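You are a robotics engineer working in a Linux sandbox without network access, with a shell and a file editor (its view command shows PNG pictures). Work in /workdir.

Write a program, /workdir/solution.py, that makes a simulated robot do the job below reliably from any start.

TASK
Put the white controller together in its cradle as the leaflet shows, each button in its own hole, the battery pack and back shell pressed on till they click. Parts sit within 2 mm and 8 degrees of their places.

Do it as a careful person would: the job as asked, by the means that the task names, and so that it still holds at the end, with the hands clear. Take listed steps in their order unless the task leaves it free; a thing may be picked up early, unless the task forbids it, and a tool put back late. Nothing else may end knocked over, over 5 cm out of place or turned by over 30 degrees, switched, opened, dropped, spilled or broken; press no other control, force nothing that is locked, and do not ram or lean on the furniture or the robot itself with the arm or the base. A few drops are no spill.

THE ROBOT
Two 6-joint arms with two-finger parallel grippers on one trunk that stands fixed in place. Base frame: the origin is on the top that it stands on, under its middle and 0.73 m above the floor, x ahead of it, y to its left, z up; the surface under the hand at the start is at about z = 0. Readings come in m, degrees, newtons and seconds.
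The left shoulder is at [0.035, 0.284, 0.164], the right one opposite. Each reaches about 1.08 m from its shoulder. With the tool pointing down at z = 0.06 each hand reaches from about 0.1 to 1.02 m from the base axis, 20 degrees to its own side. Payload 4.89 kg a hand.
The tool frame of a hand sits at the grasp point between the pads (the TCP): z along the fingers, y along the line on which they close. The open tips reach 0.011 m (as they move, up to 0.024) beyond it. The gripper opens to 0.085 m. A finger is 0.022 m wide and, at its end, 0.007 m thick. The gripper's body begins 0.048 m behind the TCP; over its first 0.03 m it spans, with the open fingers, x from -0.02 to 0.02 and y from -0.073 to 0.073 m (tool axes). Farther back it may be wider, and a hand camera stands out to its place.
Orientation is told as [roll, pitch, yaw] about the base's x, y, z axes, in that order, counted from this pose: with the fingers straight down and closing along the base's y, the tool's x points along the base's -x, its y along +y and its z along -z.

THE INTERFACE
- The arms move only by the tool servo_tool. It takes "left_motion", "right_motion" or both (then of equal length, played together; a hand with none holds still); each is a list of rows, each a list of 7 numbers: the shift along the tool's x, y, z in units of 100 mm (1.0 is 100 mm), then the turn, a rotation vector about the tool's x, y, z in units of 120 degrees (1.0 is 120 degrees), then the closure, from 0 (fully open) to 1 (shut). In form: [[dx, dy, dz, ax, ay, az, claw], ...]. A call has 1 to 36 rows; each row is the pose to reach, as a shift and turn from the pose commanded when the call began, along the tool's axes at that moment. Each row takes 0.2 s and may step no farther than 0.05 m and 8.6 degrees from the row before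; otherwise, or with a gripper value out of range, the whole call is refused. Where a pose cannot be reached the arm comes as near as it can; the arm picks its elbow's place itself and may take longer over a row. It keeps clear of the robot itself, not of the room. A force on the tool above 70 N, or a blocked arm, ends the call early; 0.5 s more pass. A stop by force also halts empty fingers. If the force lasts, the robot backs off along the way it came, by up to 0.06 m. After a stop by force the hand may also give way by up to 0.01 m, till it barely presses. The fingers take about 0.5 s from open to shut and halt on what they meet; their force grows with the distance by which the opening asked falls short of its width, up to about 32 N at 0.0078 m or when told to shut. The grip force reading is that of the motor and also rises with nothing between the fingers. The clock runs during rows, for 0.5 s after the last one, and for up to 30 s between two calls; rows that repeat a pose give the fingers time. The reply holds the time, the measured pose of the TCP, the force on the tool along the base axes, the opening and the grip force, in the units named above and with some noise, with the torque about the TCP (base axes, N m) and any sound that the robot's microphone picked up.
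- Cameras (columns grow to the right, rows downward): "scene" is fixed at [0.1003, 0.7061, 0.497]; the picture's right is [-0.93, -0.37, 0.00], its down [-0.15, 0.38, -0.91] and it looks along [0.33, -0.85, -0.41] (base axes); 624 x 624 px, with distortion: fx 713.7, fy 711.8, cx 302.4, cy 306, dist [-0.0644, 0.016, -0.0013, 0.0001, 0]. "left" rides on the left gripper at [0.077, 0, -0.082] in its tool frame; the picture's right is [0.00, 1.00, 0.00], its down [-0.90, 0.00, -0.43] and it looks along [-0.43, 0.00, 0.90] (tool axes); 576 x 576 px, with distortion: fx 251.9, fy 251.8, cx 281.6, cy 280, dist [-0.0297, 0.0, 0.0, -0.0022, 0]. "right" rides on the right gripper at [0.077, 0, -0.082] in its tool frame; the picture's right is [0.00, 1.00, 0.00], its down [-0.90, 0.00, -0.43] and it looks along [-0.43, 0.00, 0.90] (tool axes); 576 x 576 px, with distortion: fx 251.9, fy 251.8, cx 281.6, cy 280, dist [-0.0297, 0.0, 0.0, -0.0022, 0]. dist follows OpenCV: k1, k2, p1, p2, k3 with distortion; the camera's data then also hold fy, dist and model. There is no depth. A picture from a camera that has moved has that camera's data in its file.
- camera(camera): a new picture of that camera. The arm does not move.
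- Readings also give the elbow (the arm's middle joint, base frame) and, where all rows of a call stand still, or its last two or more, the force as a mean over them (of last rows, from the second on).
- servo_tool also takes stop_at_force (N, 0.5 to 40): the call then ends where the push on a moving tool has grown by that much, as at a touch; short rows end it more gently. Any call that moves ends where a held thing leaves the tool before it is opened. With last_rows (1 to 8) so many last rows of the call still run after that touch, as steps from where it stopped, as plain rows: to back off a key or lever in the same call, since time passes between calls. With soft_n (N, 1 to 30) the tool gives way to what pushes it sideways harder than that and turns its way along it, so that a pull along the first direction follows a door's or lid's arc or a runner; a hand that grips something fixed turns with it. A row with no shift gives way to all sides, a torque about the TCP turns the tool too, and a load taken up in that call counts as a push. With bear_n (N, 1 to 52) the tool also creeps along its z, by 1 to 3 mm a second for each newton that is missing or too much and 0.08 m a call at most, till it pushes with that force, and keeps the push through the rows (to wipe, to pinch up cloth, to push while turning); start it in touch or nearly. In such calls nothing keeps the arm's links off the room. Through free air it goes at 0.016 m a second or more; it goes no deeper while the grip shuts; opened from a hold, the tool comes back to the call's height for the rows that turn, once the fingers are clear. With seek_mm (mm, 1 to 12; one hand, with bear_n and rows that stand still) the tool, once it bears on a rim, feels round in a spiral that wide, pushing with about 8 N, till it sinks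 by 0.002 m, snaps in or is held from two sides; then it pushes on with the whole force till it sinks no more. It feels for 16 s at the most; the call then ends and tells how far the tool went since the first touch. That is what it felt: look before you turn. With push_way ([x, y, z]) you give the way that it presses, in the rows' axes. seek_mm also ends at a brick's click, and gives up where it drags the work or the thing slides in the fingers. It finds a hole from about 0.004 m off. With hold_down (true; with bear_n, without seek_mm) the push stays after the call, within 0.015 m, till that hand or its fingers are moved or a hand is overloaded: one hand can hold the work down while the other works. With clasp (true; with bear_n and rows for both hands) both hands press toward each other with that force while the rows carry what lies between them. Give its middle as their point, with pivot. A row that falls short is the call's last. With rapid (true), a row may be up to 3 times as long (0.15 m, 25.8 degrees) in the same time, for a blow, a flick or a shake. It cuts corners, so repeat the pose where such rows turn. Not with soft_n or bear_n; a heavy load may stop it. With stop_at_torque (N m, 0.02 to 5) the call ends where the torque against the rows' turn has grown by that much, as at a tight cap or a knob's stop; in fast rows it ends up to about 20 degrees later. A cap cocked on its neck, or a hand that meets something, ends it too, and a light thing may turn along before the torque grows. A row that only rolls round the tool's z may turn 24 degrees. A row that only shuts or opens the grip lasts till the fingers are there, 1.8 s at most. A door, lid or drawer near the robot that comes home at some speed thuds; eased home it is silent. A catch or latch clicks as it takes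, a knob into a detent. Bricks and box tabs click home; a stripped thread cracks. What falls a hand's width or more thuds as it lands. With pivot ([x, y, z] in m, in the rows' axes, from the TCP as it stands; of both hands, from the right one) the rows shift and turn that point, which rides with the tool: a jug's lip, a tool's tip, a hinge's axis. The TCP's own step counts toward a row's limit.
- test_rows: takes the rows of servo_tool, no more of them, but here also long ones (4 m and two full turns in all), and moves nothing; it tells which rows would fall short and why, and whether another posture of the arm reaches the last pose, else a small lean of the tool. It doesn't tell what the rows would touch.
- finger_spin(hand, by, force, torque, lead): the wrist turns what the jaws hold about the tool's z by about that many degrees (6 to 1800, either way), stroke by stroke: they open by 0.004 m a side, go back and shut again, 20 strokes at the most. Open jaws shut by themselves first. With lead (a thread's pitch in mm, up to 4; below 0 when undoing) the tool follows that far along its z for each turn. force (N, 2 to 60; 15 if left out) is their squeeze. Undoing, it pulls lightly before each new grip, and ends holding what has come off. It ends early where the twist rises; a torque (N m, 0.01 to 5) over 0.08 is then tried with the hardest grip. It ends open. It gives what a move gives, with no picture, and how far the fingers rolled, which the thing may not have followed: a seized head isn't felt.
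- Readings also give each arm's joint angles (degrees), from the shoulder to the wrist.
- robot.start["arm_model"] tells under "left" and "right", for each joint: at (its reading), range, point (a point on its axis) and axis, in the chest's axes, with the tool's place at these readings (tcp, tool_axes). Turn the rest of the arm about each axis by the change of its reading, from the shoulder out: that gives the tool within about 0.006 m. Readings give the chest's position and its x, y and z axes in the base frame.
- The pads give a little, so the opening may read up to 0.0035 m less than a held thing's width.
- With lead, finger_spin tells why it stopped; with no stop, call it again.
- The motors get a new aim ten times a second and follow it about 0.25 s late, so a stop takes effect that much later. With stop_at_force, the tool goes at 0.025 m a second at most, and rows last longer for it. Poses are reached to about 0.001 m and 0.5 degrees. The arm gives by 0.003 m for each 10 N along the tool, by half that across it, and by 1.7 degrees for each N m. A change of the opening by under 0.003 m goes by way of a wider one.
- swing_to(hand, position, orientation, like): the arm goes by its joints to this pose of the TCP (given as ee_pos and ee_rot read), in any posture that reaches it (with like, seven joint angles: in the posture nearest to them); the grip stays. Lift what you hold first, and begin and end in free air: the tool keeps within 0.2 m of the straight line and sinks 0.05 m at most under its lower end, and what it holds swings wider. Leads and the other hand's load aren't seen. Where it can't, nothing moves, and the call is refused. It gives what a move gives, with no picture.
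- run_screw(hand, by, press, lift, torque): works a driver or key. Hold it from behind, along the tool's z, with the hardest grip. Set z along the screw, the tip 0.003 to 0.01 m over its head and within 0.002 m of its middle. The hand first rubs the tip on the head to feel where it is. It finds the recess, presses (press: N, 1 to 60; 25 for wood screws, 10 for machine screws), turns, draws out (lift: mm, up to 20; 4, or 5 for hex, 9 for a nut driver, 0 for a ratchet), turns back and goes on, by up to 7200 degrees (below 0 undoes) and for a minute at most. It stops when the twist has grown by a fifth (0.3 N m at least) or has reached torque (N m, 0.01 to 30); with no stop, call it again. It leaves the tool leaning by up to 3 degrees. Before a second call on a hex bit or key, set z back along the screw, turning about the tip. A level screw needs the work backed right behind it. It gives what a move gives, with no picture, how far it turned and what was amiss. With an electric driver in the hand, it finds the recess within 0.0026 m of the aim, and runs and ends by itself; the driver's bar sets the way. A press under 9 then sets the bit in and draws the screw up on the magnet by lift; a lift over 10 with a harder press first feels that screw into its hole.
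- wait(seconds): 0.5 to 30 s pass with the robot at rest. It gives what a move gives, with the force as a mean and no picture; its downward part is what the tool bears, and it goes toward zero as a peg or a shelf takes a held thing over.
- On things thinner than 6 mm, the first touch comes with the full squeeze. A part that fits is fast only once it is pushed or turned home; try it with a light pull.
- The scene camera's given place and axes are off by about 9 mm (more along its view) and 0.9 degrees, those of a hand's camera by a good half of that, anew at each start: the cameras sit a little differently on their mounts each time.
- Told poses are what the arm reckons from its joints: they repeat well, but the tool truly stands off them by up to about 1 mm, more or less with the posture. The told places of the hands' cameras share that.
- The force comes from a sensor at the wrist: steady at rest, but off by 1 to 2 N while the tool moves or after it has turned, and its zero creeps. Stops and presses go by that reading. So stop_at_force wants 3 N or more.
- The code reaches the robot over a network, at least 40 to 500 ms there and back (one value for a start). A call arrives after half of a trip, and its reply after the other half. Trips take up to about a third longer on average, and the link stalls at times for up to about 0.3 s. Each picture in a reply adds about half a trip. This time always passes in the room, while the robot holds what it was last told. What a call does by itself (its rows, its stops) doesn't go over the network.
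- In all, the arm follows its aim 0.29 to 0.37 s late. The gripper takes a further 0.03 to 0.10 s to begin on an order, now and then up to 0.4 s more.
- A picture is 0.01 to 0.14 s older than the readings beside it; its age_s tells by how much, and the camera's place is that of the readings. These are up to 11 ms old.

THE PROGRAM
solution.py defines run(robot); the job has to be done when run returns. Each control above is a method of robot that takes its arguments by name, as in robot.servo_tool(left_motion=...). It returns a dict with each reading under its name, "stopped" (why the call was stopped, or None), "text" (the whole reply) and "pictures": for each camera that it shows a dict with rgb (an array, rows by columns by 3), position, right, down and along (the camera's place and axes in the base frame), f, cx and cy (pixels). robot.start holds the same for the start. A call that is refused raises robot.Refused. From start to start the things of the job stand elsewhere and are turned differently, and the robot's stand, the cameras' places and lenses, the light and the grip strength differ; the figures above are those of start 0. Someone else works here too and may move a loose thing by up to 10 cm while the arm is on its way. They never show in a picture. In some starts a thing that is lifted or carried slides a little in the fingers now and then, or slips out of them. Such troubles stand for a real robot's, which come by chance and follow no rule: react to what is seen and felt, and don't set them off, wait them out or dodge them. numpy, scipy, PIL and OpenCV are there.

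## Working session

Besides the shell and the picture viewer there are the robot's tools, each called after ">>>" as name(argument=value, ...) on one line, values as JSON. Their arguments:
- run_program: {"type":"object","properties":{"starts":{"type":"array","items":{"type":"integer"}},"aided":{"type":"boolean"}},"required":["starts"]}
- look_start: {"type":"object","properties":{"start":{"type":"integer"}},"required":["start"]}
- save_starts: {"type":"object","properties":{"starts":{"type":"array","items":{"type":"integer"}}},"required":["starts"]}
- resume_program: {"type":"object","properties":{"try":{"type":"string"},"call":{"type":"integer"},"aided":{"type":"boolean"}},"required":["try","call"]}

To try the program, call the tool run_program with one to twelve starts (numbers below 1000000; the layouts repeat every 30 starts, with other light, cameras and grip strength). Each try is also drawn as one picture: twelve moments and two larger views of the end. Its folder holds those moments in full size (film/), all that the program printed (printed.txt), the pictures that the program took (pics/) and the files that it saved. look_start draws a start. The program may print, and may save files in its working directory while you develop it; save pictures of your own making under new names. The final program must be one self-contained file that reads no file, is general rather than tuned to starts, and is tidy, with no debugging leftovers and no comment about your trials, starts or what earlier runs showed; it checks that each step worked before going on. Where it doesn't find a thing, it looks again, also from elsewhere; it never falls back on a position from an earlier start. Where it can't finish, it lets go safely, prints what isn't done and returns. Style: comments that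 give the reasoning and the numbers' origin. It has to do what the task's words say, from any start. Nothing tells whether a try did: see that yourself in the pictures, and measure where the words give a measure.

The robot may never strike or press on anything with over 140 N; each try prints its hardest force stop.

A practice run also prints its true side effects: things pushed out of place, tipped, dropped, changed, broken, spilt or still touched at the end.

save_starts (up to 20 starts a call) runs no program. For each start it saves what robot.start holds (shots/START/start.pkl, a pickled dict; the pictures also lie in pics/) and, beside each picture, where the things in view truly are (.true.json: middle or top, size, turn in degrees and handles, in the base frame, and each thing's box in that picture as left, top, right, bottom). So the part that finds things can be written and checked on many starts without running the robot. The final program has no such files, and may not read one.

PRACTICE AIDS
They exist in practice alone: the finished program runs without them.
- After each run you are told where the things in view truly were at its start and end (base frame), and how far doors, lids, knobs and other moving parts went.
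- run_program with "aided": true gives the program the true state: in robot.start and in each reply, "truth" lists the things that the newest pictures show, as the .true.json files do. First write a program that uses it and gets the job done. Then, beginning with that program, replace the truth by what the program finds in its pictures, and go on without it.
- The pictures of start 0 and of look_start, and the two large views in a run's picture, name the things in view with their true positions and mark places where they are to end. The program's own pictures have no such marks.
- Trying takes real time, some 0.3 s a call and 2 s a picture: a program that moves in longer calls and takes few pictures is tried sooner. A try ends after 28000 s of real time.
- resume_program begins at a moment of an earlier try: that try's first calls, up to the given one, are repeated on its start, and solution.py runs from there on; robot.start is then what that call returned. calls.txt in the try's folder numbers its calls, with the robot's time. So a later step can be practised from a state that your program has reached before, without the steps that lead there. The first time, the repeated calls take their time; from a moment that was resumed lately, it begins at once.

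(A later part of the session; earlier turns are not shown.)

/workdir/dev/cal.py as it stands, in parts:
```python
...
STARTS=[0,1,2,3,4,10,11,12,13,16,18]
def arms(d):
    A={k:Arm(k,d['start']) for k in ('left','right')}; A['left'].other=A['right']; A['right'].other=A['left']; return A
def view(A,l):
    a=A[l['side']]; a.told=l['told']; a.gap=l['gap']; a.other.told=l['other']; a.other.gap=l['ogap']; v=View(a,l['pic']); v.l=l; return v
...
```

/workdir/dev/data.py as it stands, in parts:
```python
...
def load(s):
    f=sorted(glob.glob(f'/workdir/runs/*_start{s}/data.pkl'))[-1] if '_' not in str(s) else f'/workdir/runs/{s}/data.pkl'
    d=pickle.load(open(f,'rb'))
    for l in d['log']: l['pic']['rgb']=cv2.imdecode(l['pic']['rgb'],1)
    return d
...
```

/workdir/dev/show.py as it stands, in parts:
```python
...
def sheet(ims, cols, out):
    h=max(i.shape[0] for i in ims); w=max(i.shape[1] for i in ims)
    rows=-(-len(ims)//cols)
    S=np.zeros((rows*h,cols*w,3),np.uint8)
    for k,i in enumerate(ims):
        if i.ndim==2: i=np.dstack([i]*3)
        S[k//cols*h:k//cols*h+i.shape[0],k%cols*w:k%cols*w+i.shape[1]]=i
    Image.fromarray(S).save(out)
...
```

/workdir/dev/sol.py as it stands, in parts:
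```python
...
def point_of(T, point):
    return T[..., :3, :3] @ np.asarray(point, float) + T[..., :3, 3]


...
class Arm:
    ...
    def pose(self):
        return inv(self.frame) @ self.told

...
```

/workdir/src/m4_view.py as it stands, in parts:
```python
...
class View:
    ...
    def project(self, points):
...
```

```bash
cd /workdir && cat src/m4_view.py src/x_collect.py; cat dev/data.py dev/cal.py dev/build.sh
```

```text
# ---------------------------------------------------------------------- pictures

class View:
    """A hand camera's picture, and where the camera and both hands stood."""

    def __init__(self, arm, picture):
        self.arm = arm
        self.told = arm.told
        self.hands = [(each, each.told, each.hand) for each in (arm, arm.other)]
        self.rgb = np.asarray(picture["rgb"], np.float32)
        self.size = np.array(self.rgb.shape[1::-1])
        self.focal = np.array([picture["f"], picture.get("fy", picture["f"])])
        self.centre = np.array([picture["cx"], picture["cy"]])
        self.dist = np.array(picture.get("dist", np.zeros(5)), float)
        self.reckon()

    def reckon(self):
        """Puts the camera where the arm's readings and the calibration say that it was."""
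        self.pose = inv(self.arm.frame) @ self.told @ self.arm.mount

    @property
    def eye(self):
        return self.pose[:3, 3]

    def project(self, points):
        c = (points - self.eye) @ self.pose[:3, :3]
        xy = c[..., :2] / np.maximum(c[..., 2:], 1.0)
        xy = xy / np.maximum(1, norm(xy, axis=-1, keepdims=True) / 20)
        x, y = np.clip(xy[..., 0], -1.5, 1.5), np.clip(xy[..., 1], -1.5, 1.5)  # the lens model ends with the picture
        k1, k2, p1, p2, k3 = self.dist
        r2 = x * x + y * y
        skew = np.stack([2 * p1 * x * y + p2 * (r2 + 2 * x * x), p1 * (r2 + 2 * y * y) + 2 * p2 * x * y], -1)
        return (xy * (1 + r2 * (k1 + r2 * (k2 + r2 * k3)))[..., None] + skew) * self.focal + self.centre

    def rays(self, pixels):
        K = np.array([[self.focal[0], 0, self.centre[0]], [0, self.focal[1], self.centre[1]], [0, 0, 1]])
        xy = cv2.undistortPoints(np.asarray(pixels, float).reshape(-1, 1, 2), K, self.dist)[:, 0]
        return unit(np.c_[xy, np.ones(len(xy))] @ self.pose[:3, :3].T)

    def hand_screens(self, grow=1.5):
        return [(hand.in_sight, inv(arm.frame) @ told, grow) for arm, told, hand in self.hands]

    def shows(self, points, screens=()):
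        """Which points are in the picture and behind neither a hand nor a screen (solid, pose, grown by)."""
        pixels = self.project(points)
        seen = ((pixels > 4) & (pixels < self.size - 5)).all(1)
        for solid, T, grow in [*self.hand_screens(), *screens]:
            back = inv(T)
            eye, local = point_of(back, self.eye), placed(back, points)
            miss = norm(np.cross(unit(local - eye), solid.middle - eye), axis=1)
            near = seen & (miss < solid.radius + 2 * max(grow, 0))
            if near.any():
                seen[near] = ~solid.hides(eye, local[near], grow)
        return seen

    def slopes(self, points, normals):
        """Pixels along each normal for a mm that its point moves, in x, y and z."""
        moved = self.project(points[:, None] + 0.01 * np.eye(3)) - self.project(points)[:, None]
        return (moved * normals[:, None]).sum(-1) / 0.01

    def normals(self, points, along, towards):
        """Pixels of edge points, and the edges' normals in the picture, on the side given."""
        pixels = self.project(points)
        normals = unit((self.project(points + 0.05 * along) - pixels)[:, ::-1] * (1, -1))
        side = ((self.project(points + 0.05 * towards) - pixels) * normals).sum(1, keepdims=True)
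        return pixels, np.where(side < 0, -normals, normals)


def sample(image, pixels):
    pixels = np.asarray(pixels, np.float32)
    return cv2.remap(image, pixels[..., 0], pixels[..., 1], cv2.INTER_LINEAR, borderMode=cv2.BORDER_REPLICATE)


def steps_across(image, pixels, normals, reach):
    """The picture's change over 1.5 pixels at each half pixel along the normals, and those offsets."""
    offsets = np.arange(-reach - 1.25, reach + 1.3, 0.5)
    profile = sample(image, pixels[:, None] + normals[:, None] * offsets[:, None])
    return profile[:, 3:] - profile[:, :-3], offsets[3:] - 0.75


def best_step(strength, offsets, reach):
    """Where each row's strongest peak lies, near ones preferred, and how strong it is."""
    a, b, c = strength[:, :-2], strength[:, 1:-1], strength[:, 2:]
    peaks = np.where((b > a) & (b >= c), b, 0)
    k = (peaks * np.exp(-(offsets[1:-1] / reach) ** 2)).argmax(1)
    a, b, c, peak = (v[np.arange(len(k)), k] for v in (a, b, c, peaks))
    return offsets[k + 1] + np.clip(0.25 * (a - c) / np.minimum(a - 2 * b + c, -1e-6), -0.5, 0.5), peak


def solve_edges(slopes, levers, offsets, weights, scale, stiffness, pull):
    """The shift and turn that lay edge points on the edges found, with stray ones discounted.

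    A spring of the given stiffness draws the answer towards `pull`. Also gives the
    points' final weights and the information matrix of the edges alone.
    """
    J = np.c_[slopes, np.radians(np.cross(levers, slopes))]
    step = np.zeros(6)
    for loose in (2.5, 1.5, 1.0):
        w = weights / (1 + ((offsets - J @ step) / (scale * loose)) ** 2) ** 2
        information = J.T @ (J * w[:, None])
        step = np.linalg.solve(information + stiffness, J.T @ (w * offsets) + stiffness @ pull)
    return step, w, information


# ---------------------------------------------------- the front shell as a gauge

def shell_edges():
    """Points on the shell's crisp edges, the edges' directions, and the side on which each is white."""
    rows = []

    def straight(a, b, z, white):
        n = max(2, round(norm(b - a) / 2.5))
        for share in (np.arange(n) + 0.8) / (n + 0.6):
            rows.append(((*(a + share * (b - a)), z), (*unit(b - a), 0), (*white, 0)))

    def circle(at, radius, z):
        for angle in np.arange(0, 2 * np.pi, 2.0 / radius):
            out = np.array([np.cos(angle), np.sin(angle)])
            rows.append(((*(at + radius * out), z), (-out[1], out[0], 0), (*out, 0)))

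    for a, b in wall_runs():
        inner = inward(a, b)
        straight(a, b, RIM, inner)
        straight(a, b, 30.0, inner)
        straight(a + WALL * inner, b + WALL * inner, RIM, -inner)
    for hole in BUTTON_HOLES.values():
        circle(hole, 5.1, 35.9)
    for hole in STICK_HOLES:
        circle(hole, 9.4, 34.3)
    quarter = np.array([12 - 4.4j, 12 + 4.4j, 4.4 + 4.4j])
    cross = np.concatenate([quarter * 1j ** k for k in range(4)])
    cross = np.c_[cross.real, cross.imag] + CROSS_HOLE
    for a, b in zip(cross, np.roll(cross, -1, 0)):
        straight(a, b, 35.1, -inward(a, b))
    return np.array(rows).transpose(1, 0, 2)


SHELL_EDGES = shell_edges()


def slide_onto(view, at, along, white, slack):
    """Moves the camera by the shift, of up to so many mm, that suits the edges best."""
    slope = np.dstack(np.gradient(cv2.GaussianBlur(view.rgb.mean(2), (0, 0), 1.3))[::-1])
    _, normals = view.normals(at, along, white)
    shifts = np.array(list(product(np.arange(-slack, slack + 1, 2.0), repeat=3)))
    rises = (sample(slope, view.project(at[:, None] - shifts)) * normals[:, None]).sum(-1)
    view.pose = shift(*shifts[np.tanh(rises / 6).sum(0).argmax()]) @ view.pose


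def gauge(view, slack, screens=()):
    """Corrects the camera's pose so that the shell's edges fit; gives the share that do, and their information.

    `slack` is how many mm, and tenths of a degree, the pose may be off beforehand.
    """
    start, share, information = view.pose, 0.0, np.zeros((6, 6))
    at, _, white = SHELL_EDGES
    facing = ((view.eye - at) * white).sum(1) < -10  # a wall's lower edge shows from outside only
    at, along, white = SHELL_EDGES[:, view.shows(at, [(SHELL_WALLS, np.eye(4), -0.3), *screens])
                                   & (facing | (at[:, 2] > 31))]
    if len(at) < 60:
        return share, information
    if slack > 2:
        slide_onto(view, at[::4], along[::4], white[::4], slack)
    stiffness = 0.5 * np.diag(np.repeat([slack, slack / 10], 3) ** -2.0)
    for reach in (6, 5, 4, 3, 3, 2.5, 2.5, 2.5) if slack > 2 else (3, 2.5, 2.5):
        pixels, normals = view.normals(at, along, white)
        change, offsets = steps_across(view.rgb, pixels, normals, reach)
        offset, strength = best_step(change.mean(-1), offsets, reach)
        step, _, information = solve_edges(-view.slopes(at, normals), at - view.eye, offset, strength > 5,
                                           reach / 2, stiffness, difference(start, view.pose))
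        view.pose = twist(step, view.eye) @ view.pose
        share = ((abs(offset) < 1) & (strength > 5)).mean()
    return share, information


def from_above(view, image, low, high, cell, z):
    """The picture laid on the plane at this height: rows along x, columns along y."""
    x, y = np.meshgrid(*(np.arange(low[k], high[k], cell) for k in (0, 1)), indexing="ij")
    return sample(image, view.project(np.stack([x, y, 0 * x + z], -1)))


def spot_shell(view):
    """The front shell's pose in the arm's own frame, and the share of its edges that were seen there."""
    cell, low, half = 3.0, np.array([0, -450]), 38
    white = from_above(view, view.rgb.min(2), low, (650, 450), cell, 42.0)
    matches = []
    for yaw in range(0, 360, 6):
        pattern = np.zeros((2 * half + 1, 2 * half + 1), np.float32)
        outline, holes = ((np.array(xy) @ turn("z", yaw)[:2, :2].T / cell + half)[:, ::-1].round().astype(np.int32)
                          for xy in (OUTLINE, STICK_HOLES + [CROSS_HOLE]))
        cv2.fillPoly(pattern, [outline], 1.0)
        for hole in holes:
            cv2.circle(pattern, hole.tolist(), 3, -1.0, -1)  # these tell it from the back shell
        _, score, _, corner = cv2.minMaxLoc(cv2.matchTemplate(white, pattern, cv2.TM_CCOEFF_NORMED))
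        matches.append((score, yaw, *(low + (np.array(corner[::-1]) + half) * cell)))
    camera, best = view.pose, (0.0, None)
    for _, yaw, x, y in sorted(matches)[-8:]:
        view.pose = inv(shift(x, y) @ turn("z", yaw)) @ camera
        share, _ = gauge(view, 8.0)
        if share > best[0]:
            T = view.arm.frame @ camera @ inv(view.pose)
            best = share, shift(*point_of(T, (0, 0, RIM))[:2]) @ turn("z", np.degrees(np.arctan2(T[1, 0], T[0, 0])))
    view.pose = camera
    return best


def calibrate(arm, sightings):
    """Finds the camera's mount and the shell's place from (told tool pose, camera pose, information)."""
    wander = np.diag(np.repeat([0.2, 0.05], 3) ** 2)  # of the true tool about the told one, from pose to pose
    roots = [np.linalg.cholesky(inv(wander + 0.2 * inv(information + 1e-6 * np.eye(6)))).T
             for _, _, information in sightings]
    frame = arm.frame

    def model(p):
        return CAMERA_MOUNT @ twist(p[:6]), frame @ shift(*p[6:9]) @ turn("z", p[9])

    def misfit(p):
        mount, shell = model(p)
        misses = [root @ difference(inv(shell) @ told @ mount, camera)
                  for root, (told, camera, _) in zip(roots, sightings)]
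        return np.concatenate([*misses, p[:3] / 5.0, p[3:6] / 0.6, [shell[2, 3] / 1.5]])

    fit = least_squares(misfit, np.zeros(10), loss="soft_l1", f_scale=2.0)
    arm.mount, arm.frame = model(fit.x)
    return np.sqrt(np.mean(fit.fun ** 2))


import pickle, time, builtins
def print(*a):
    with open('log.txt', 'a') as f: builtins.print(time.strftime('%H:%M:%S'), *a, file=f)
def run(robot):
    rig = Rig(robot)
    truth = {}
    log = []
    for t in robot.start.get('truth', []): truth.setdefault(t['name'], []).append(t)
    def snap(arm, tag):
        r = robot.camera(camera=arm.side)
        p = r['pictures'][arm.side]
        p = dict(p); p['rgb'] = cv2.imencode('.png', p['rgb'])[1]
        log.append(dict(tag=tag, side=arm.side, pic=p, told=arm.told, gap=arm.gap, other=arm.other.told, ogap=arm.other.gap, truth=r.get('truth')))
        for t in r.get('truth') or []:
            L = truth.setdefault(t['name'], [])
            if not any(norm(np.subtract(t['centre'], u['centre'])) < .01 for u in L): L.append(t)
    try:
        for arm in rig.arms:
            rig.slide(arm, shift(z=max(0, 340 - arm.pose[2, 3])) @ arm.pose, 40)
            rig.travel(arm, arm.mirror @ shift(300, -210, 340) @ arm.mirror @ turn('y', 10) @ TOOL_DOWN)
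            rig.slide(arm, shift(z=-70) @ arm.pose, 40)
        for arm in rig.arms: snap(arm, 'first')
        c = np.array(truth['circuit board'][0]['centre']) * 1000
        for arm in rig.arms: arm.frame = shift(c[0] - 117, c[1])
        F = inv(arm.frame)
        l = truth['controller leaflet'][0]
        rig.space.furnish(F @ shift(l['centre'][0] * 1000, l['centre'][1] * 1000) @ turn('z', l['yaw'] + 90) @ shift(-96.5))
        def look(arm, target, dist, slant, taken, tag):
            t = time.time()
            P, C = rig.viewpoints(arm, np.array(target, float), dist, slant, taken, [(LEAFLET, rig.space.leaflet)] + ([(SHELL_WALLS, np.eye(4)), (SHELL_FLOOR, np.eye(4))] if dist < 130 else []))
            t1 = time.time() - t
            for T in P[:3]:
                try:
                    rig.travel(arm, T)
                except Setback as e:
                    print('  !!', e); continue
                taken.append(unit(point_of(T, CAMERA_MOUNT[:3, 3]) - target))
                snap(arm, tag)
                print(tag, arm.side, 'cost %.1f' % C[0], 'plan %.1f all %.1f' % (t1, time.time() - t), 'dist %.0f' % norm(point_of(T, CAMERA_MOUNT[:3, 3]) - target), difference(arm.pose, T).round(2))
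                return
            print('no view', tag)
        for arm in rig.arms:
            s = 1 if arm.side == 'left' else -1
            for tg in [(-90, 130), (-40, 300), (120, 300), (130, 110)]:
                look(arm, (tg[0], tg[1] * s, 10), 250, 12, [], 'survey')
            taken = []
            for slant in (10, 45, 45, 45):
                look(arm, (-10, 0, 40), 135, slant, taken, 'calib')
        items = [(n, i, t) for n, L in truth.items() for i, t in enumerate(L) if n not in ('front shell', 'controller leaflet', 'green work board')]
        items.sort(key=lambda a: a[2]['centre'][1])
        for n, i, t in items:
            target = point_of(F, np.array(t['centre']) * 1000)
            dist = {'back shell': 170, 'circuit board': 140, 'battery pack': 110}.get(n, 100)
            taken = []
            for slant in (45, 45, 20):
                costs = [np.r_[rig.viewpoints(a, target, dist, slant, taken)[1], 99][0] + (0 if (target[1] > 0) == (a.side == 'left') else 1.5) for a in rig.arms]
                look(rig.arms[int(np.argmin(costs))], target, dist, slant, taken, '%s#%d' % (n, i))
    finally:
        pickle.dump(dict(log=log, truth=truth, start={k: v for k, v in robot.start.items() if k != 'pictures'}), open('data.pkl', 'wb'))
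import pickle,sys,glob,cv2,numpy as np
sys.path.insert(0,'/workdir/dev')
from show import sheet
np.set_printoptions(suppress=True,linewidth=200,precision=2)
def load(s):
    f=sorted(glob.glob(f'/workdir/runs/*_start{s}/data.pkl'))[-1] if '_' not in str(s) else f'/workdir/runs/{s}/data.pkl'
    d=pickle.load(open(f,'rb'))
    for l in d['log']: l['pic']['rgb']=cv2.imdecode(l['pic']['rgb'],1)
    return d
if __name__=='__main__':
    d=load(sys.argv[1]); L=[l for l in d['log'] if any(l['tag'].startswith(t) for t in sys.argv[2:])]
    sheet([l['pic']['rgb'][:440] for l in L][:12],3,'/workdir/v/a.png')
from data import *
from sol import *
import time
STARTS=[0,1,2,3,4,10,11,12,13,16,18]
def arms(d):
    A={k:Arm(k,d['start']) for k in ('left','right')}; A['left'].other=A['right']; A['right'].other=A['left']; return A
def view(A,l):
    a=A[l['side']]; a.told=l['told']; a.gap=l['gap']; a.other.told=l['other']; a.other.gap=l['ogap']; v=View(a,l['pic']); v.l=l; return v
if __name__=='__main__':
  out={}
  for s in STARTS:
    d=load(s); A=arms(d); t=time.time()
    sp=[spot_shell(view(A,l)) for l in d['log'] if l['tag']=='first']
    F=max(sp,key=lambda x:x[0])[1]; c=np.array(d['truth']['circuit board'][0]['centre'])*1000-(117,0,29)
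    print(s,[(round(float(x[0]),2),x[1][:3,3]-c) for x in sp],'%.1fs'%(time.time()-t))
    for a in A.values():
        a.frame=F; S=[]; sh=[]
        for l in d['log']:
            if l['side']==a.side and l['tag'] in('calib',):
                v=view(A,l); share,info=gauge(v,24.); sh.append(round(float(share),2))
                if share>.7: S.append((v.told,v.pose,info)); r=calibrate(a,S)
        print('   ',a.side,sh,'rms %.2f'%r,difference(a.frame,shift(*c)),difference(a.mount,CAMERA_MOUNT), np.array([norm(point_of(inv(a.frame)@t@a.mount@inv(p),(0,0,40))-(0,0,40)) for t,p,_ in S]))
        out[s,a.side]=(a.frame,a.mount)
  pickle.dump(out,open('cal.pkl','wb'))
#!/bin/bash
cd /workdir/src; cat m[0-9]*.py > /workdir/dev/sol.py
```

```bash
cd /workdir && cat dev/show.py dev/fake.py; ls start0/pics runs/009_start0 runs/009_start0/film runs/004_start9 runs/004_start9/pics runs/005_start9 runs/005_start9/pics | head -200
```

```text
import sys, pickle, numpy as np, cv2
from PIL import Image
def load(f):
    if f.endswith('.pkl'):
        return list(pickle.load(open(f,'rb'))['pictures'].values())[0]['rgb']
    return np.array(Image.open(f).convert('RGB'))
def sheet(ims, cols, out):
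    h=max(i.shape[0] for i in ims); w=max(i.shape[1] for i in ims)
    rows=-(-len(ims)//cols)
    S=np.zeros((rows*h,cols*w,3),np.uint8)
    for k,i in enumerate(ims):
        if i.ndim==2: i=np.dstack([i]*3)
        S[k//cols*h:k//cols*h+i.shape[0],k%cols*w:k%cols*w+i.shape[1]]=i
    Image.fromarray(S).save(out)
if __name__=='__main__':
    import argparse
    a=argparse.ArgumentParser(); a.add_argument('out'); a.add_argument('files',nargs='+'); a.add_argument('-c',type=int,default=2); a.add_argument('-s',type=float,default=1); a.add_argument('-r',action='store_true'); a.add_argument('-b',type=int,nargs=4)
    a=a.parse_args(); ims=[]
    for f in a.files:
        i=load(f)
        if a.b: i=i[a.b[1]:a.b[3],a.b[0]:a.b[2]]
        if a.r: i=i[::-1,::-1]
        i=cv2.resize(i,None,fx=a.s,fy=a.s,interpolation=cv2.INTER_CUBIC)
        cv2.putText(i,f.split('/')[-1],(3,14),0,0.5,(255,255,0),1)
        ims.append(i)
    sheet(ims,a.c,a.out)
# kinematics-only stand-in for the robot, to catch errors before a real try
import sys,pickle,json,glob,time
sys.path.insert(0,'/workdir')
import numpy as np
from solution import *
import solution
np.set_printoptions(suppress=True,linewidth=200,precision=2)
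class Fake:
    class Refused(Exception): pass
    def __init__(s,n):
        s.start=pickle.load(open(f'/workdir/shots/{n}/start.pkl','rb')); s.r=dict(s.start); s.t=0
        s.truth=[t for f in glob.glob(f'/workdir/shots/{n}/pics/*.true.json') for t in json.load(open(f))['things']]
        s.T={k:Arm(k,s.start).told for k in ('left','right')}
    def servo_tool(s,**k):
        for sd in s.T:
            rows=k.get(sd+'_motion')
            if rows:
                assert len(rows)<=36
                P=[np.eye(4)]+[twist(np.array(r[:6])*(100,100,100,120,120,120)) for r in rows]
                for a,b in zip(P,P[1:]): d=difference(a,b); assert norm(d[:3])<=50 and norm(d[3:])<=8.6,d
                s.T[sd]=T=s.T[sd]@P[-1]; s.t+=.2*len(rows)+.5
                s.r[sd+'_ee_pos']=T[:3,3]/1000; s.r[sd+'_ee_rot']=Rotation.from_matrix((T@TOOL_DOWN)[:3,:3]).as_euler('xyz',degrees=True); s.r[sd+'_finger_gap']=.085*(1-rows[-1][6])
        return dict(s.r)
    def test_rows(s,**k): s.t+=.5; return dict(text="")
    def camera(s,camera): return dict(pictures={camera:s.start['pictures'][camera]},truth=s.truth)
if __name__=='__main__':
    for n in sys.argv[1:]:
        f=Fake(n)
        for sd in f.T: print(Arm(sd,f.start).joints(f.T[sd]),f.start[sd+'_joint angles'])
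        solution.run(f); print('sim',f.t)
runs/004_start9:
button_0.pkl
button_1.pkl
button_2.pkl
button_3.pkl
button_own.pkl
button_pre.pkl
calls.txt
claw000.pkl
claw020.pkl
claw040.pkl
claw060.pkl
claw070.pkl
claw080.pkl
claw090.pkl
claw100.pkl
cross_0.pkl
cross_1.pkl
cross_2.pkl
cross_3.pkl
cross_4.pkl
cross_5.pkl
cross_own.pkl
cross_pre.pkl
film
film.png
key_0.pkl
key_1.pkl
key_2.pkl
key_3.pkl
key_4.pkl
key_own.pkl
key_pre.pkl
motor_0.pkl
motor_1.pkl
motor_2.pkl
motor_3.pkl
motor_4.pkl
motor_own.pkl
motor_pre.pkl
pics
printed.txt
solution.py
stick_0.pkl
stick_1.pkl
stick_2.pkl
stick_3.pkl
stick_own.pkl
stick_pre.pkl

runs/004_start9/pics:
000_left.json
000_left.png
000_right.json
000_right.png
000_scene.json
000_scene.png
022_left.json
022_left.png
028_left.json
028_left.png
034_left.json
034_left.png
040_left.json
040_left.png
046_left.json
046_left.png
052_left.json
052_left.png
058_left.json
058_left.png
064_left.json
064_left.png
075_left.json
075_left.png
078_left.json
078_left.png
082_right.json
082_right.png
084_right.json
084_right.png
087_right.json
087_right.png
089_right.json
089_right.png
099_left.json
099_left.png
102_left.json
102_left.png
106_right.json
106_right.png
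108_right.json
108_right.png
111_right.json
111_right.png
113_right.json
113_right.png
123_left.json
123_left.png
126_left.json
126_left.png
130_right.json
130_right.png
132_right.json
132_right.png
134_right.json
134_right.png
136_right.json
136_right.png
139_right.json
139_right.png
141_right.json
141_right.png
150_left.json
150_left.png
153_left.json
153_left.png
157_right.json
157_right.png
159_right.json
159_right.png
162_right.json
162_right.png
164_right.json
164_right.png
166_right.json
166_right.png
175_left.json
175_left.png
178_left.json
178_left.png
182_right.json
182_right.png
184_right.json
184_right.png
186_right.json
186_right.png
188_right.json
188_right.png
190_right.json
190_right.png

runs/005_start9:
back_0.pkl
back_1.pkl
back_2.pkl
back_3.pkl
back_4.pkl
back_5.pkl
back_own.pkl
back_pre.pkl
batt_0.pkl
batt_1.pkl
batt_2.pkl
batt_3.pkl
batt_4.pkl
batt_5.pkl
batt_own.pkl
batt_pre.pkl
calls.txt
film
film.png
grip0.pkl
grip1.pkl
grip2.pkl
grip3.pkl
grip4.pkl
grip5.pkl
grip6.pkl
key_0.pkl
key_1.pkl
key_2.pkl
key_3.pkl
key_4.pkl
key_5.pkl
key_6.pkl
key_own.pkl
key_pre.pkl
pcb_0.pkl
pcb_1.pkl
pcb_2.pkl
pcb_3.pkl
pcb_4.pkl
pcb_5.pkl
pcb_own.pkl
pcb_pre.pkl
pics
post0.pkl
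post1.pkl
post2.pkl
post3.pkl
printed.txt
solution.py

runs/005_start9/pics:
000_left.json
000_left.png
000_right.json
000_right.png
000_scene.json
```

View /workdir/start0/pics/000_scene.png

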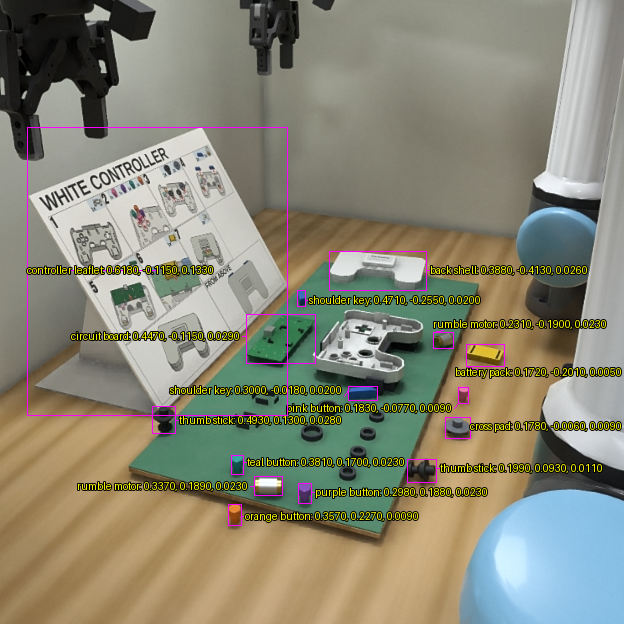

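```bash
cd /workdir/dev && python data.py 0 first survey
```

```text
(no output)
```

View /workdir/v/a.png

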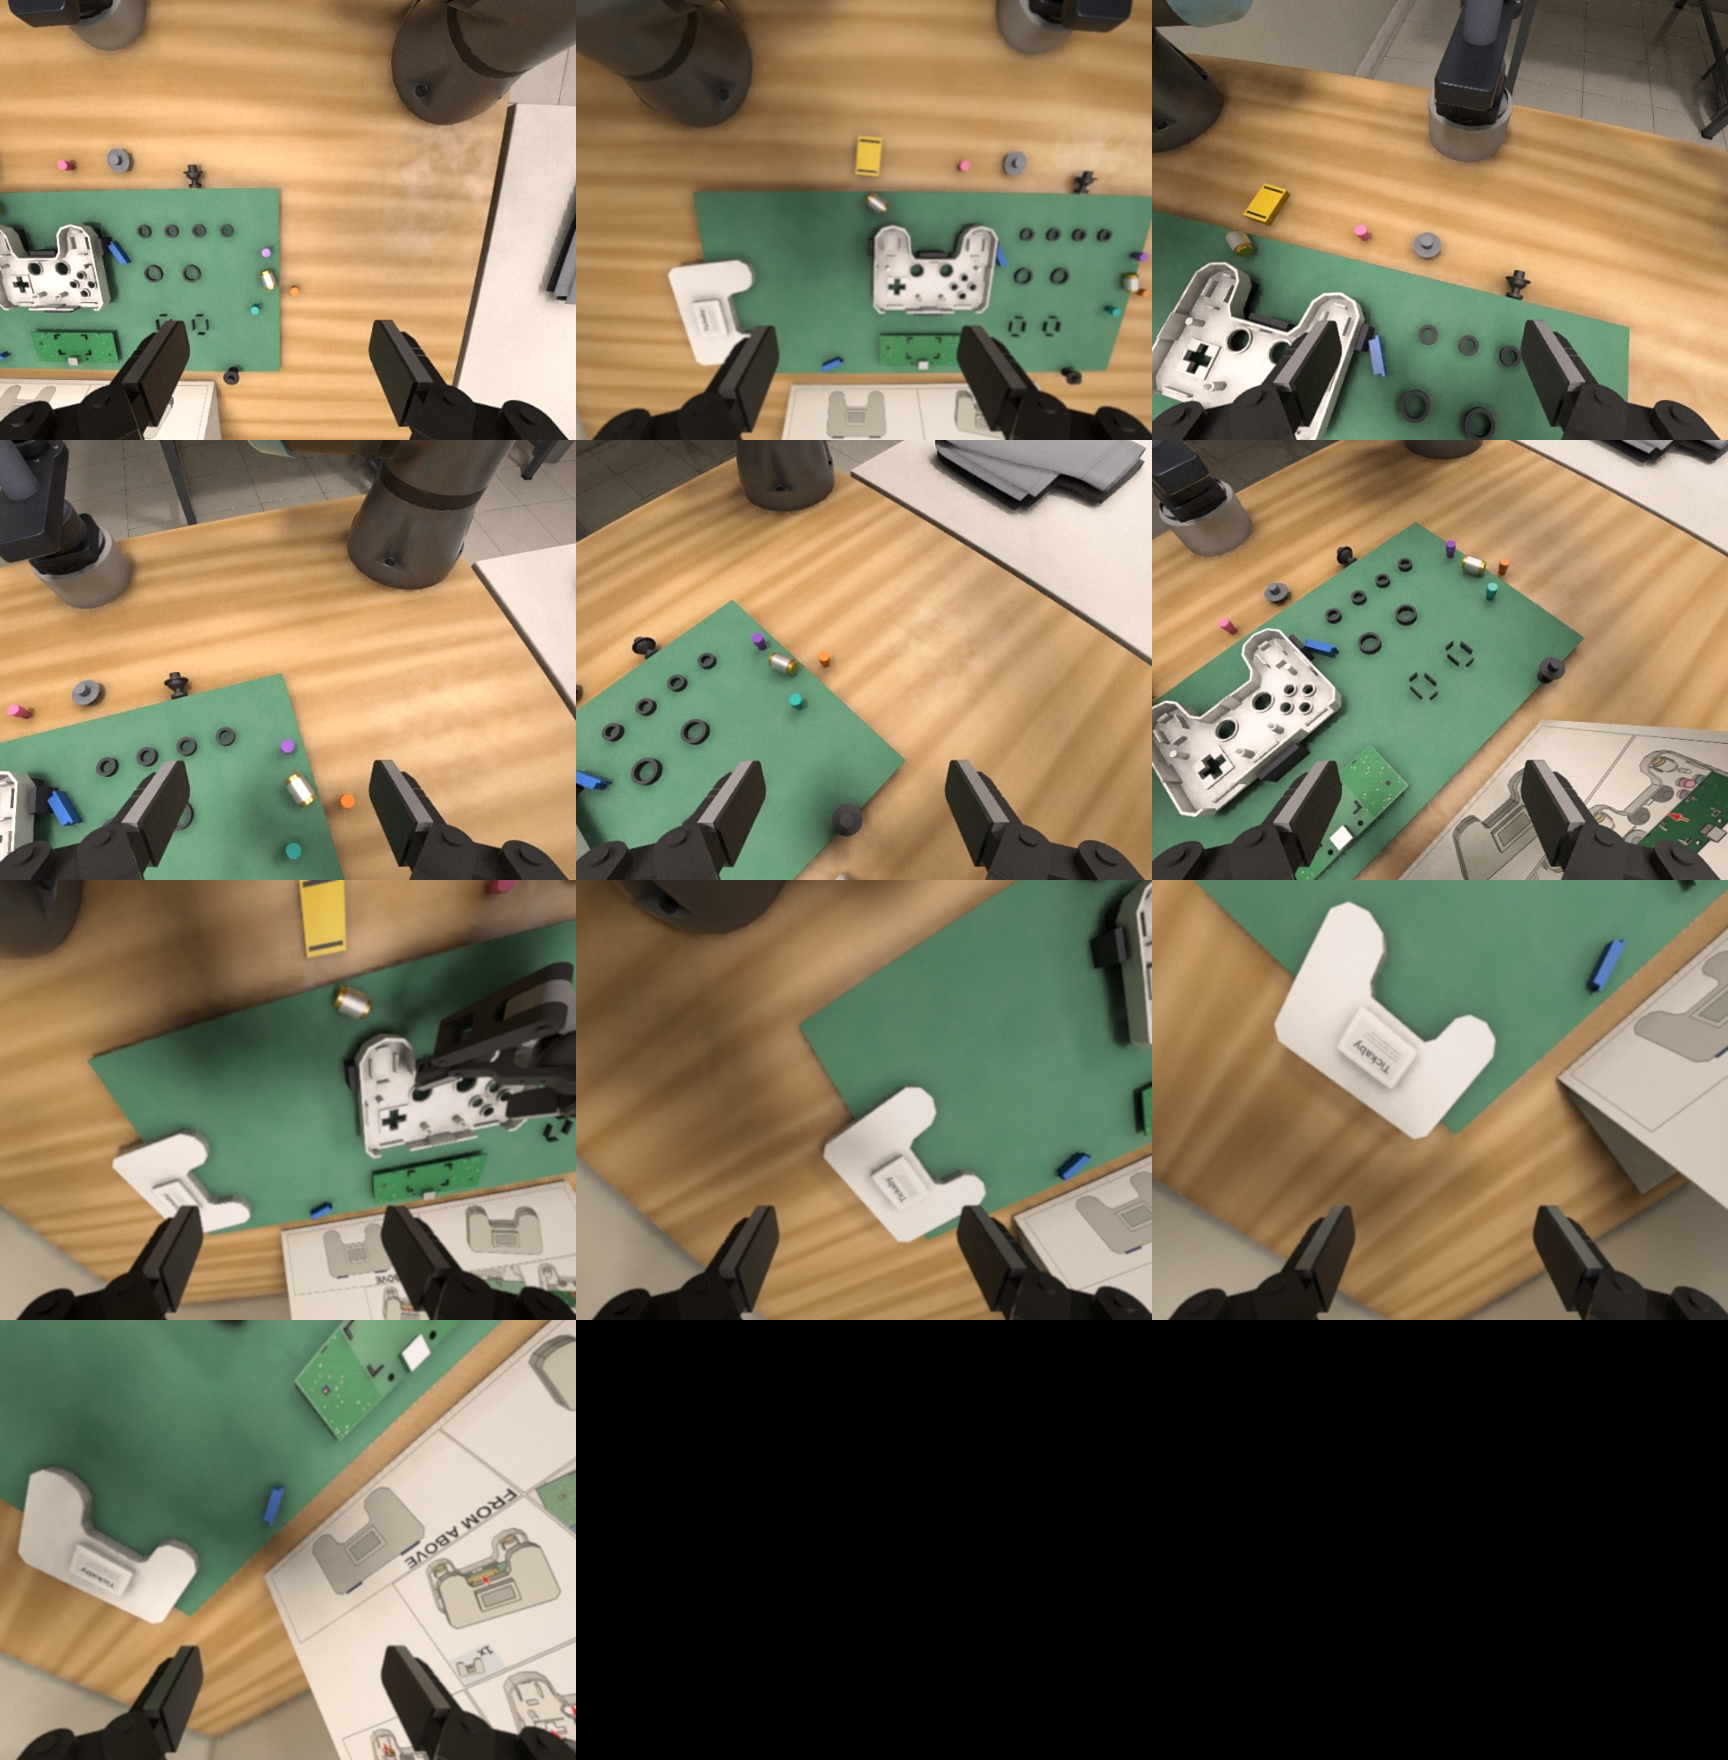

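```bash
cd /workdir/dev && cat > crops.py <<'E'
from cal import *
CAL=pickle.load(open('/workdir/dev/cal.pkl','rb'))
def setup(s):
    d=load(s); A=arms(d)
    for a in A.values(): a.frame,a.mount=CAL[int(s),a.side]
    return d,A
def truth_of(d,l):
    n,i=l['tag'].split('#'); t=d['truth'][n][int(i)]
    c=[u for u in l['truth'] if u['name']==n and norm(np.subtract(u['centre'],t['centre']))<.01]
    return c[0] if c else None
def crop(v,p,mm,size=192,img=None):
    px=v.project(p[None])[0]; r=mm*v.focal[0]/((p-v.eye)@v.pose[:3,2])
    k=size/(2*r); M=np.array([[k,0,size/2-k*px[0]],[0,k,size/2-k*px[1]]])
    return cv2.warpAffine(v.rgb if img is None else img,M,(size,size),flags=cv2.INTER_CUBIC).clip(0,255).astype(np.uint8),M
if __name__=='__main__':
    ims=[]
    for s in STARTS:
        d,A=setup(s)
        for l in d['log']:
            if any(l['tag'].startswith(t) for t in sys.argv[2:]):
                t=truth_of(d,l)
                if t is None: ims.append(np.zeros((192,192,3),np.uint8)); continue
                v=view(A,l); p=point_of(inv(v.arm.frame),np.array(t['centre'])*1000)
                im,_=crop(v,p,float(sys.argv[1])); cv2.putText(im,'%d t%d y%d'%(s,t.get('tilt',0),t['yaw']),(2,12),0,.45,(255,255,0)); ims.append(im)
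    sheet(ims,9,'/workdir/v/a.png')
E
python crops.py 24 rumble
```

```text
(no output)
```

View /workdir/v/a.png

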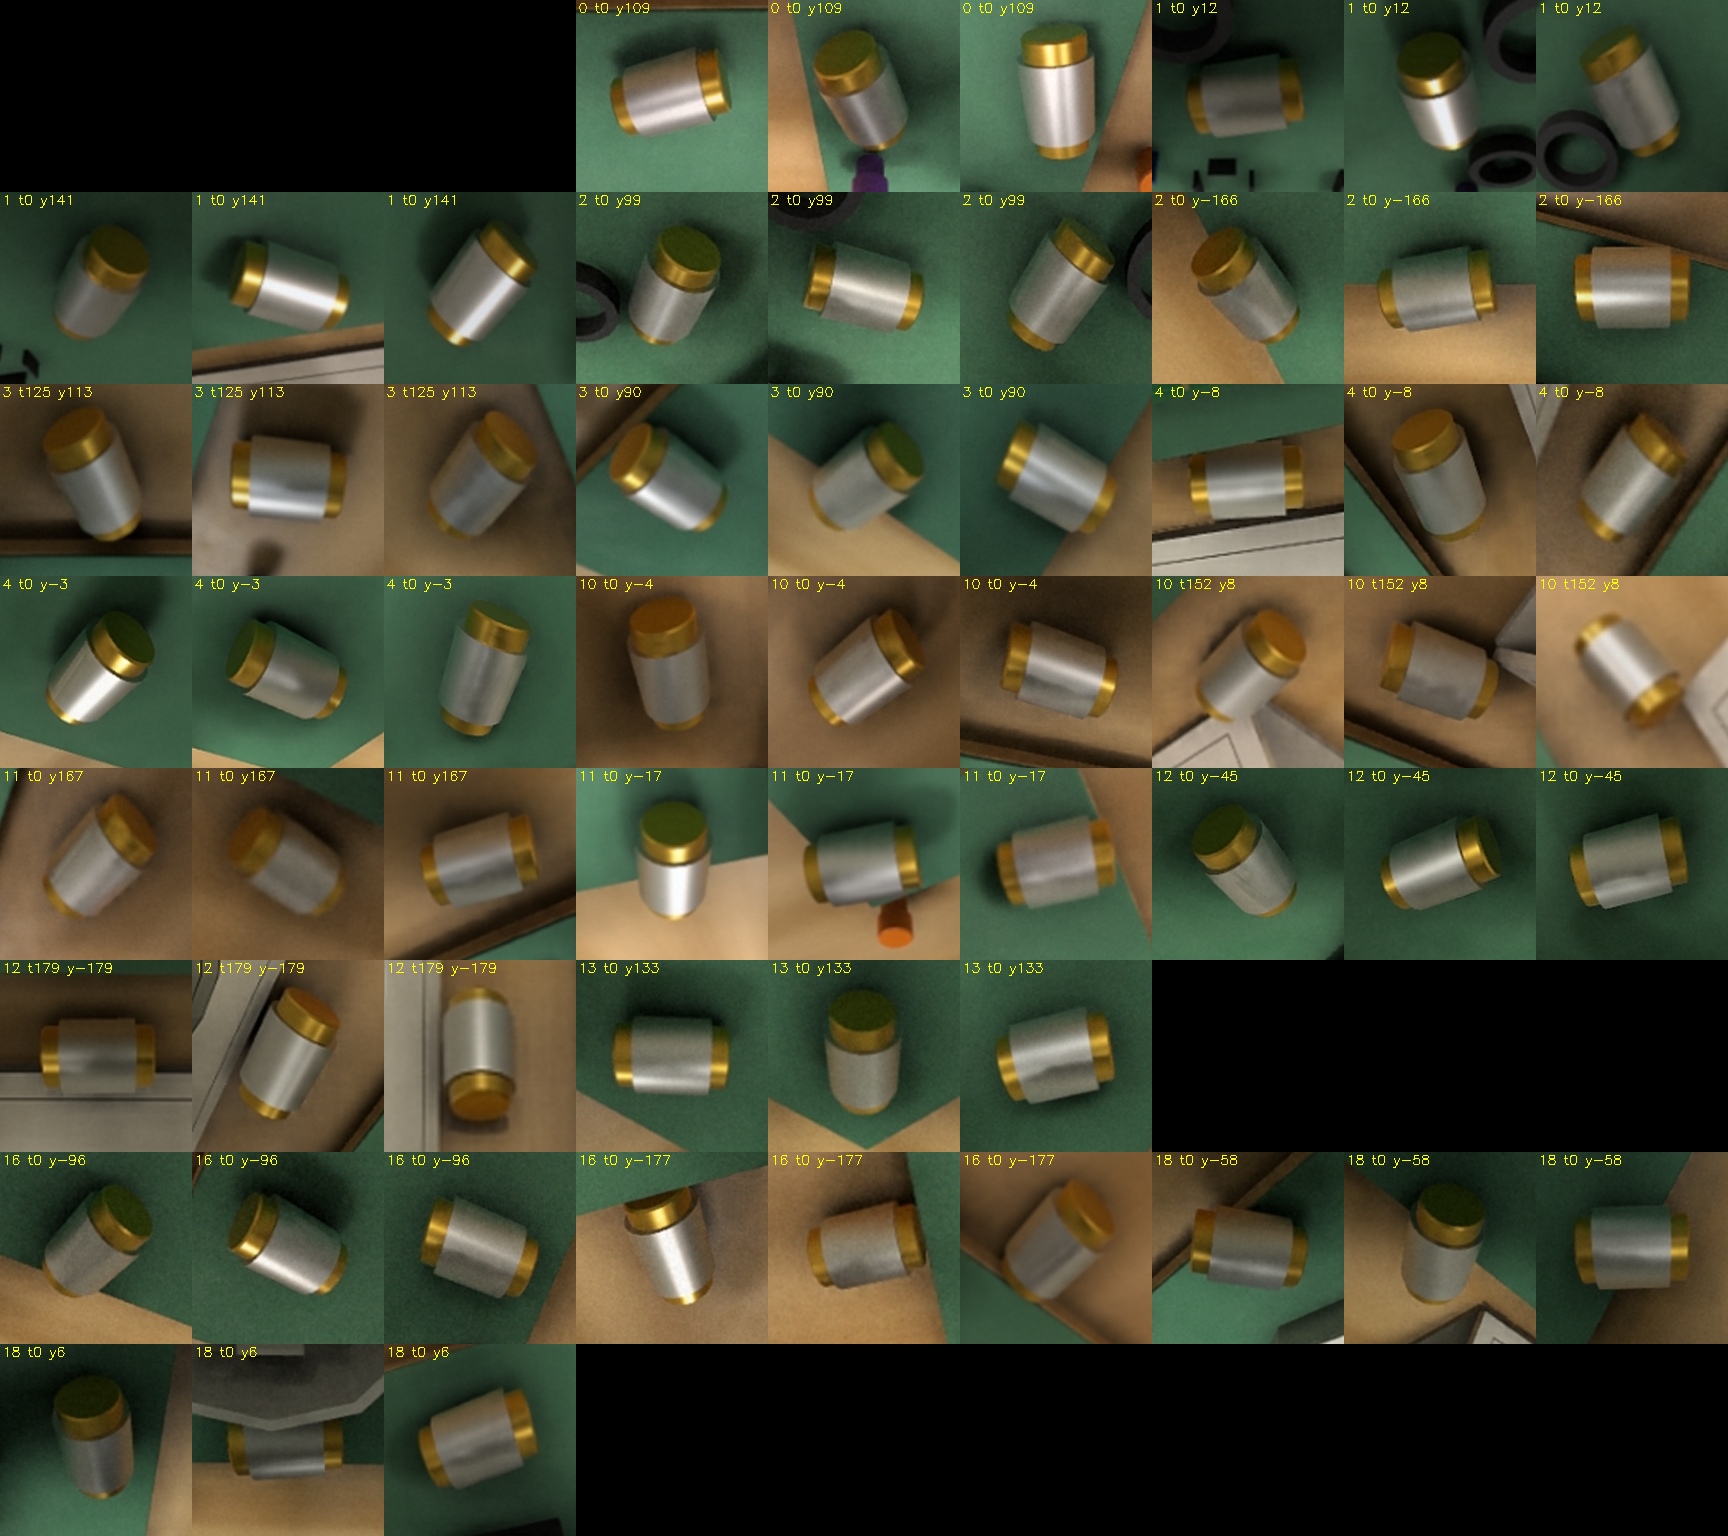

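```bash
cd /workdir/runs/004_start9 && python ../../dev/show.py ../../v/a.png motor_[0-4].pkl motor_own.pkl -c 3 -b 180 180 400 420 -s 2.4
```

```text
(no output)
```

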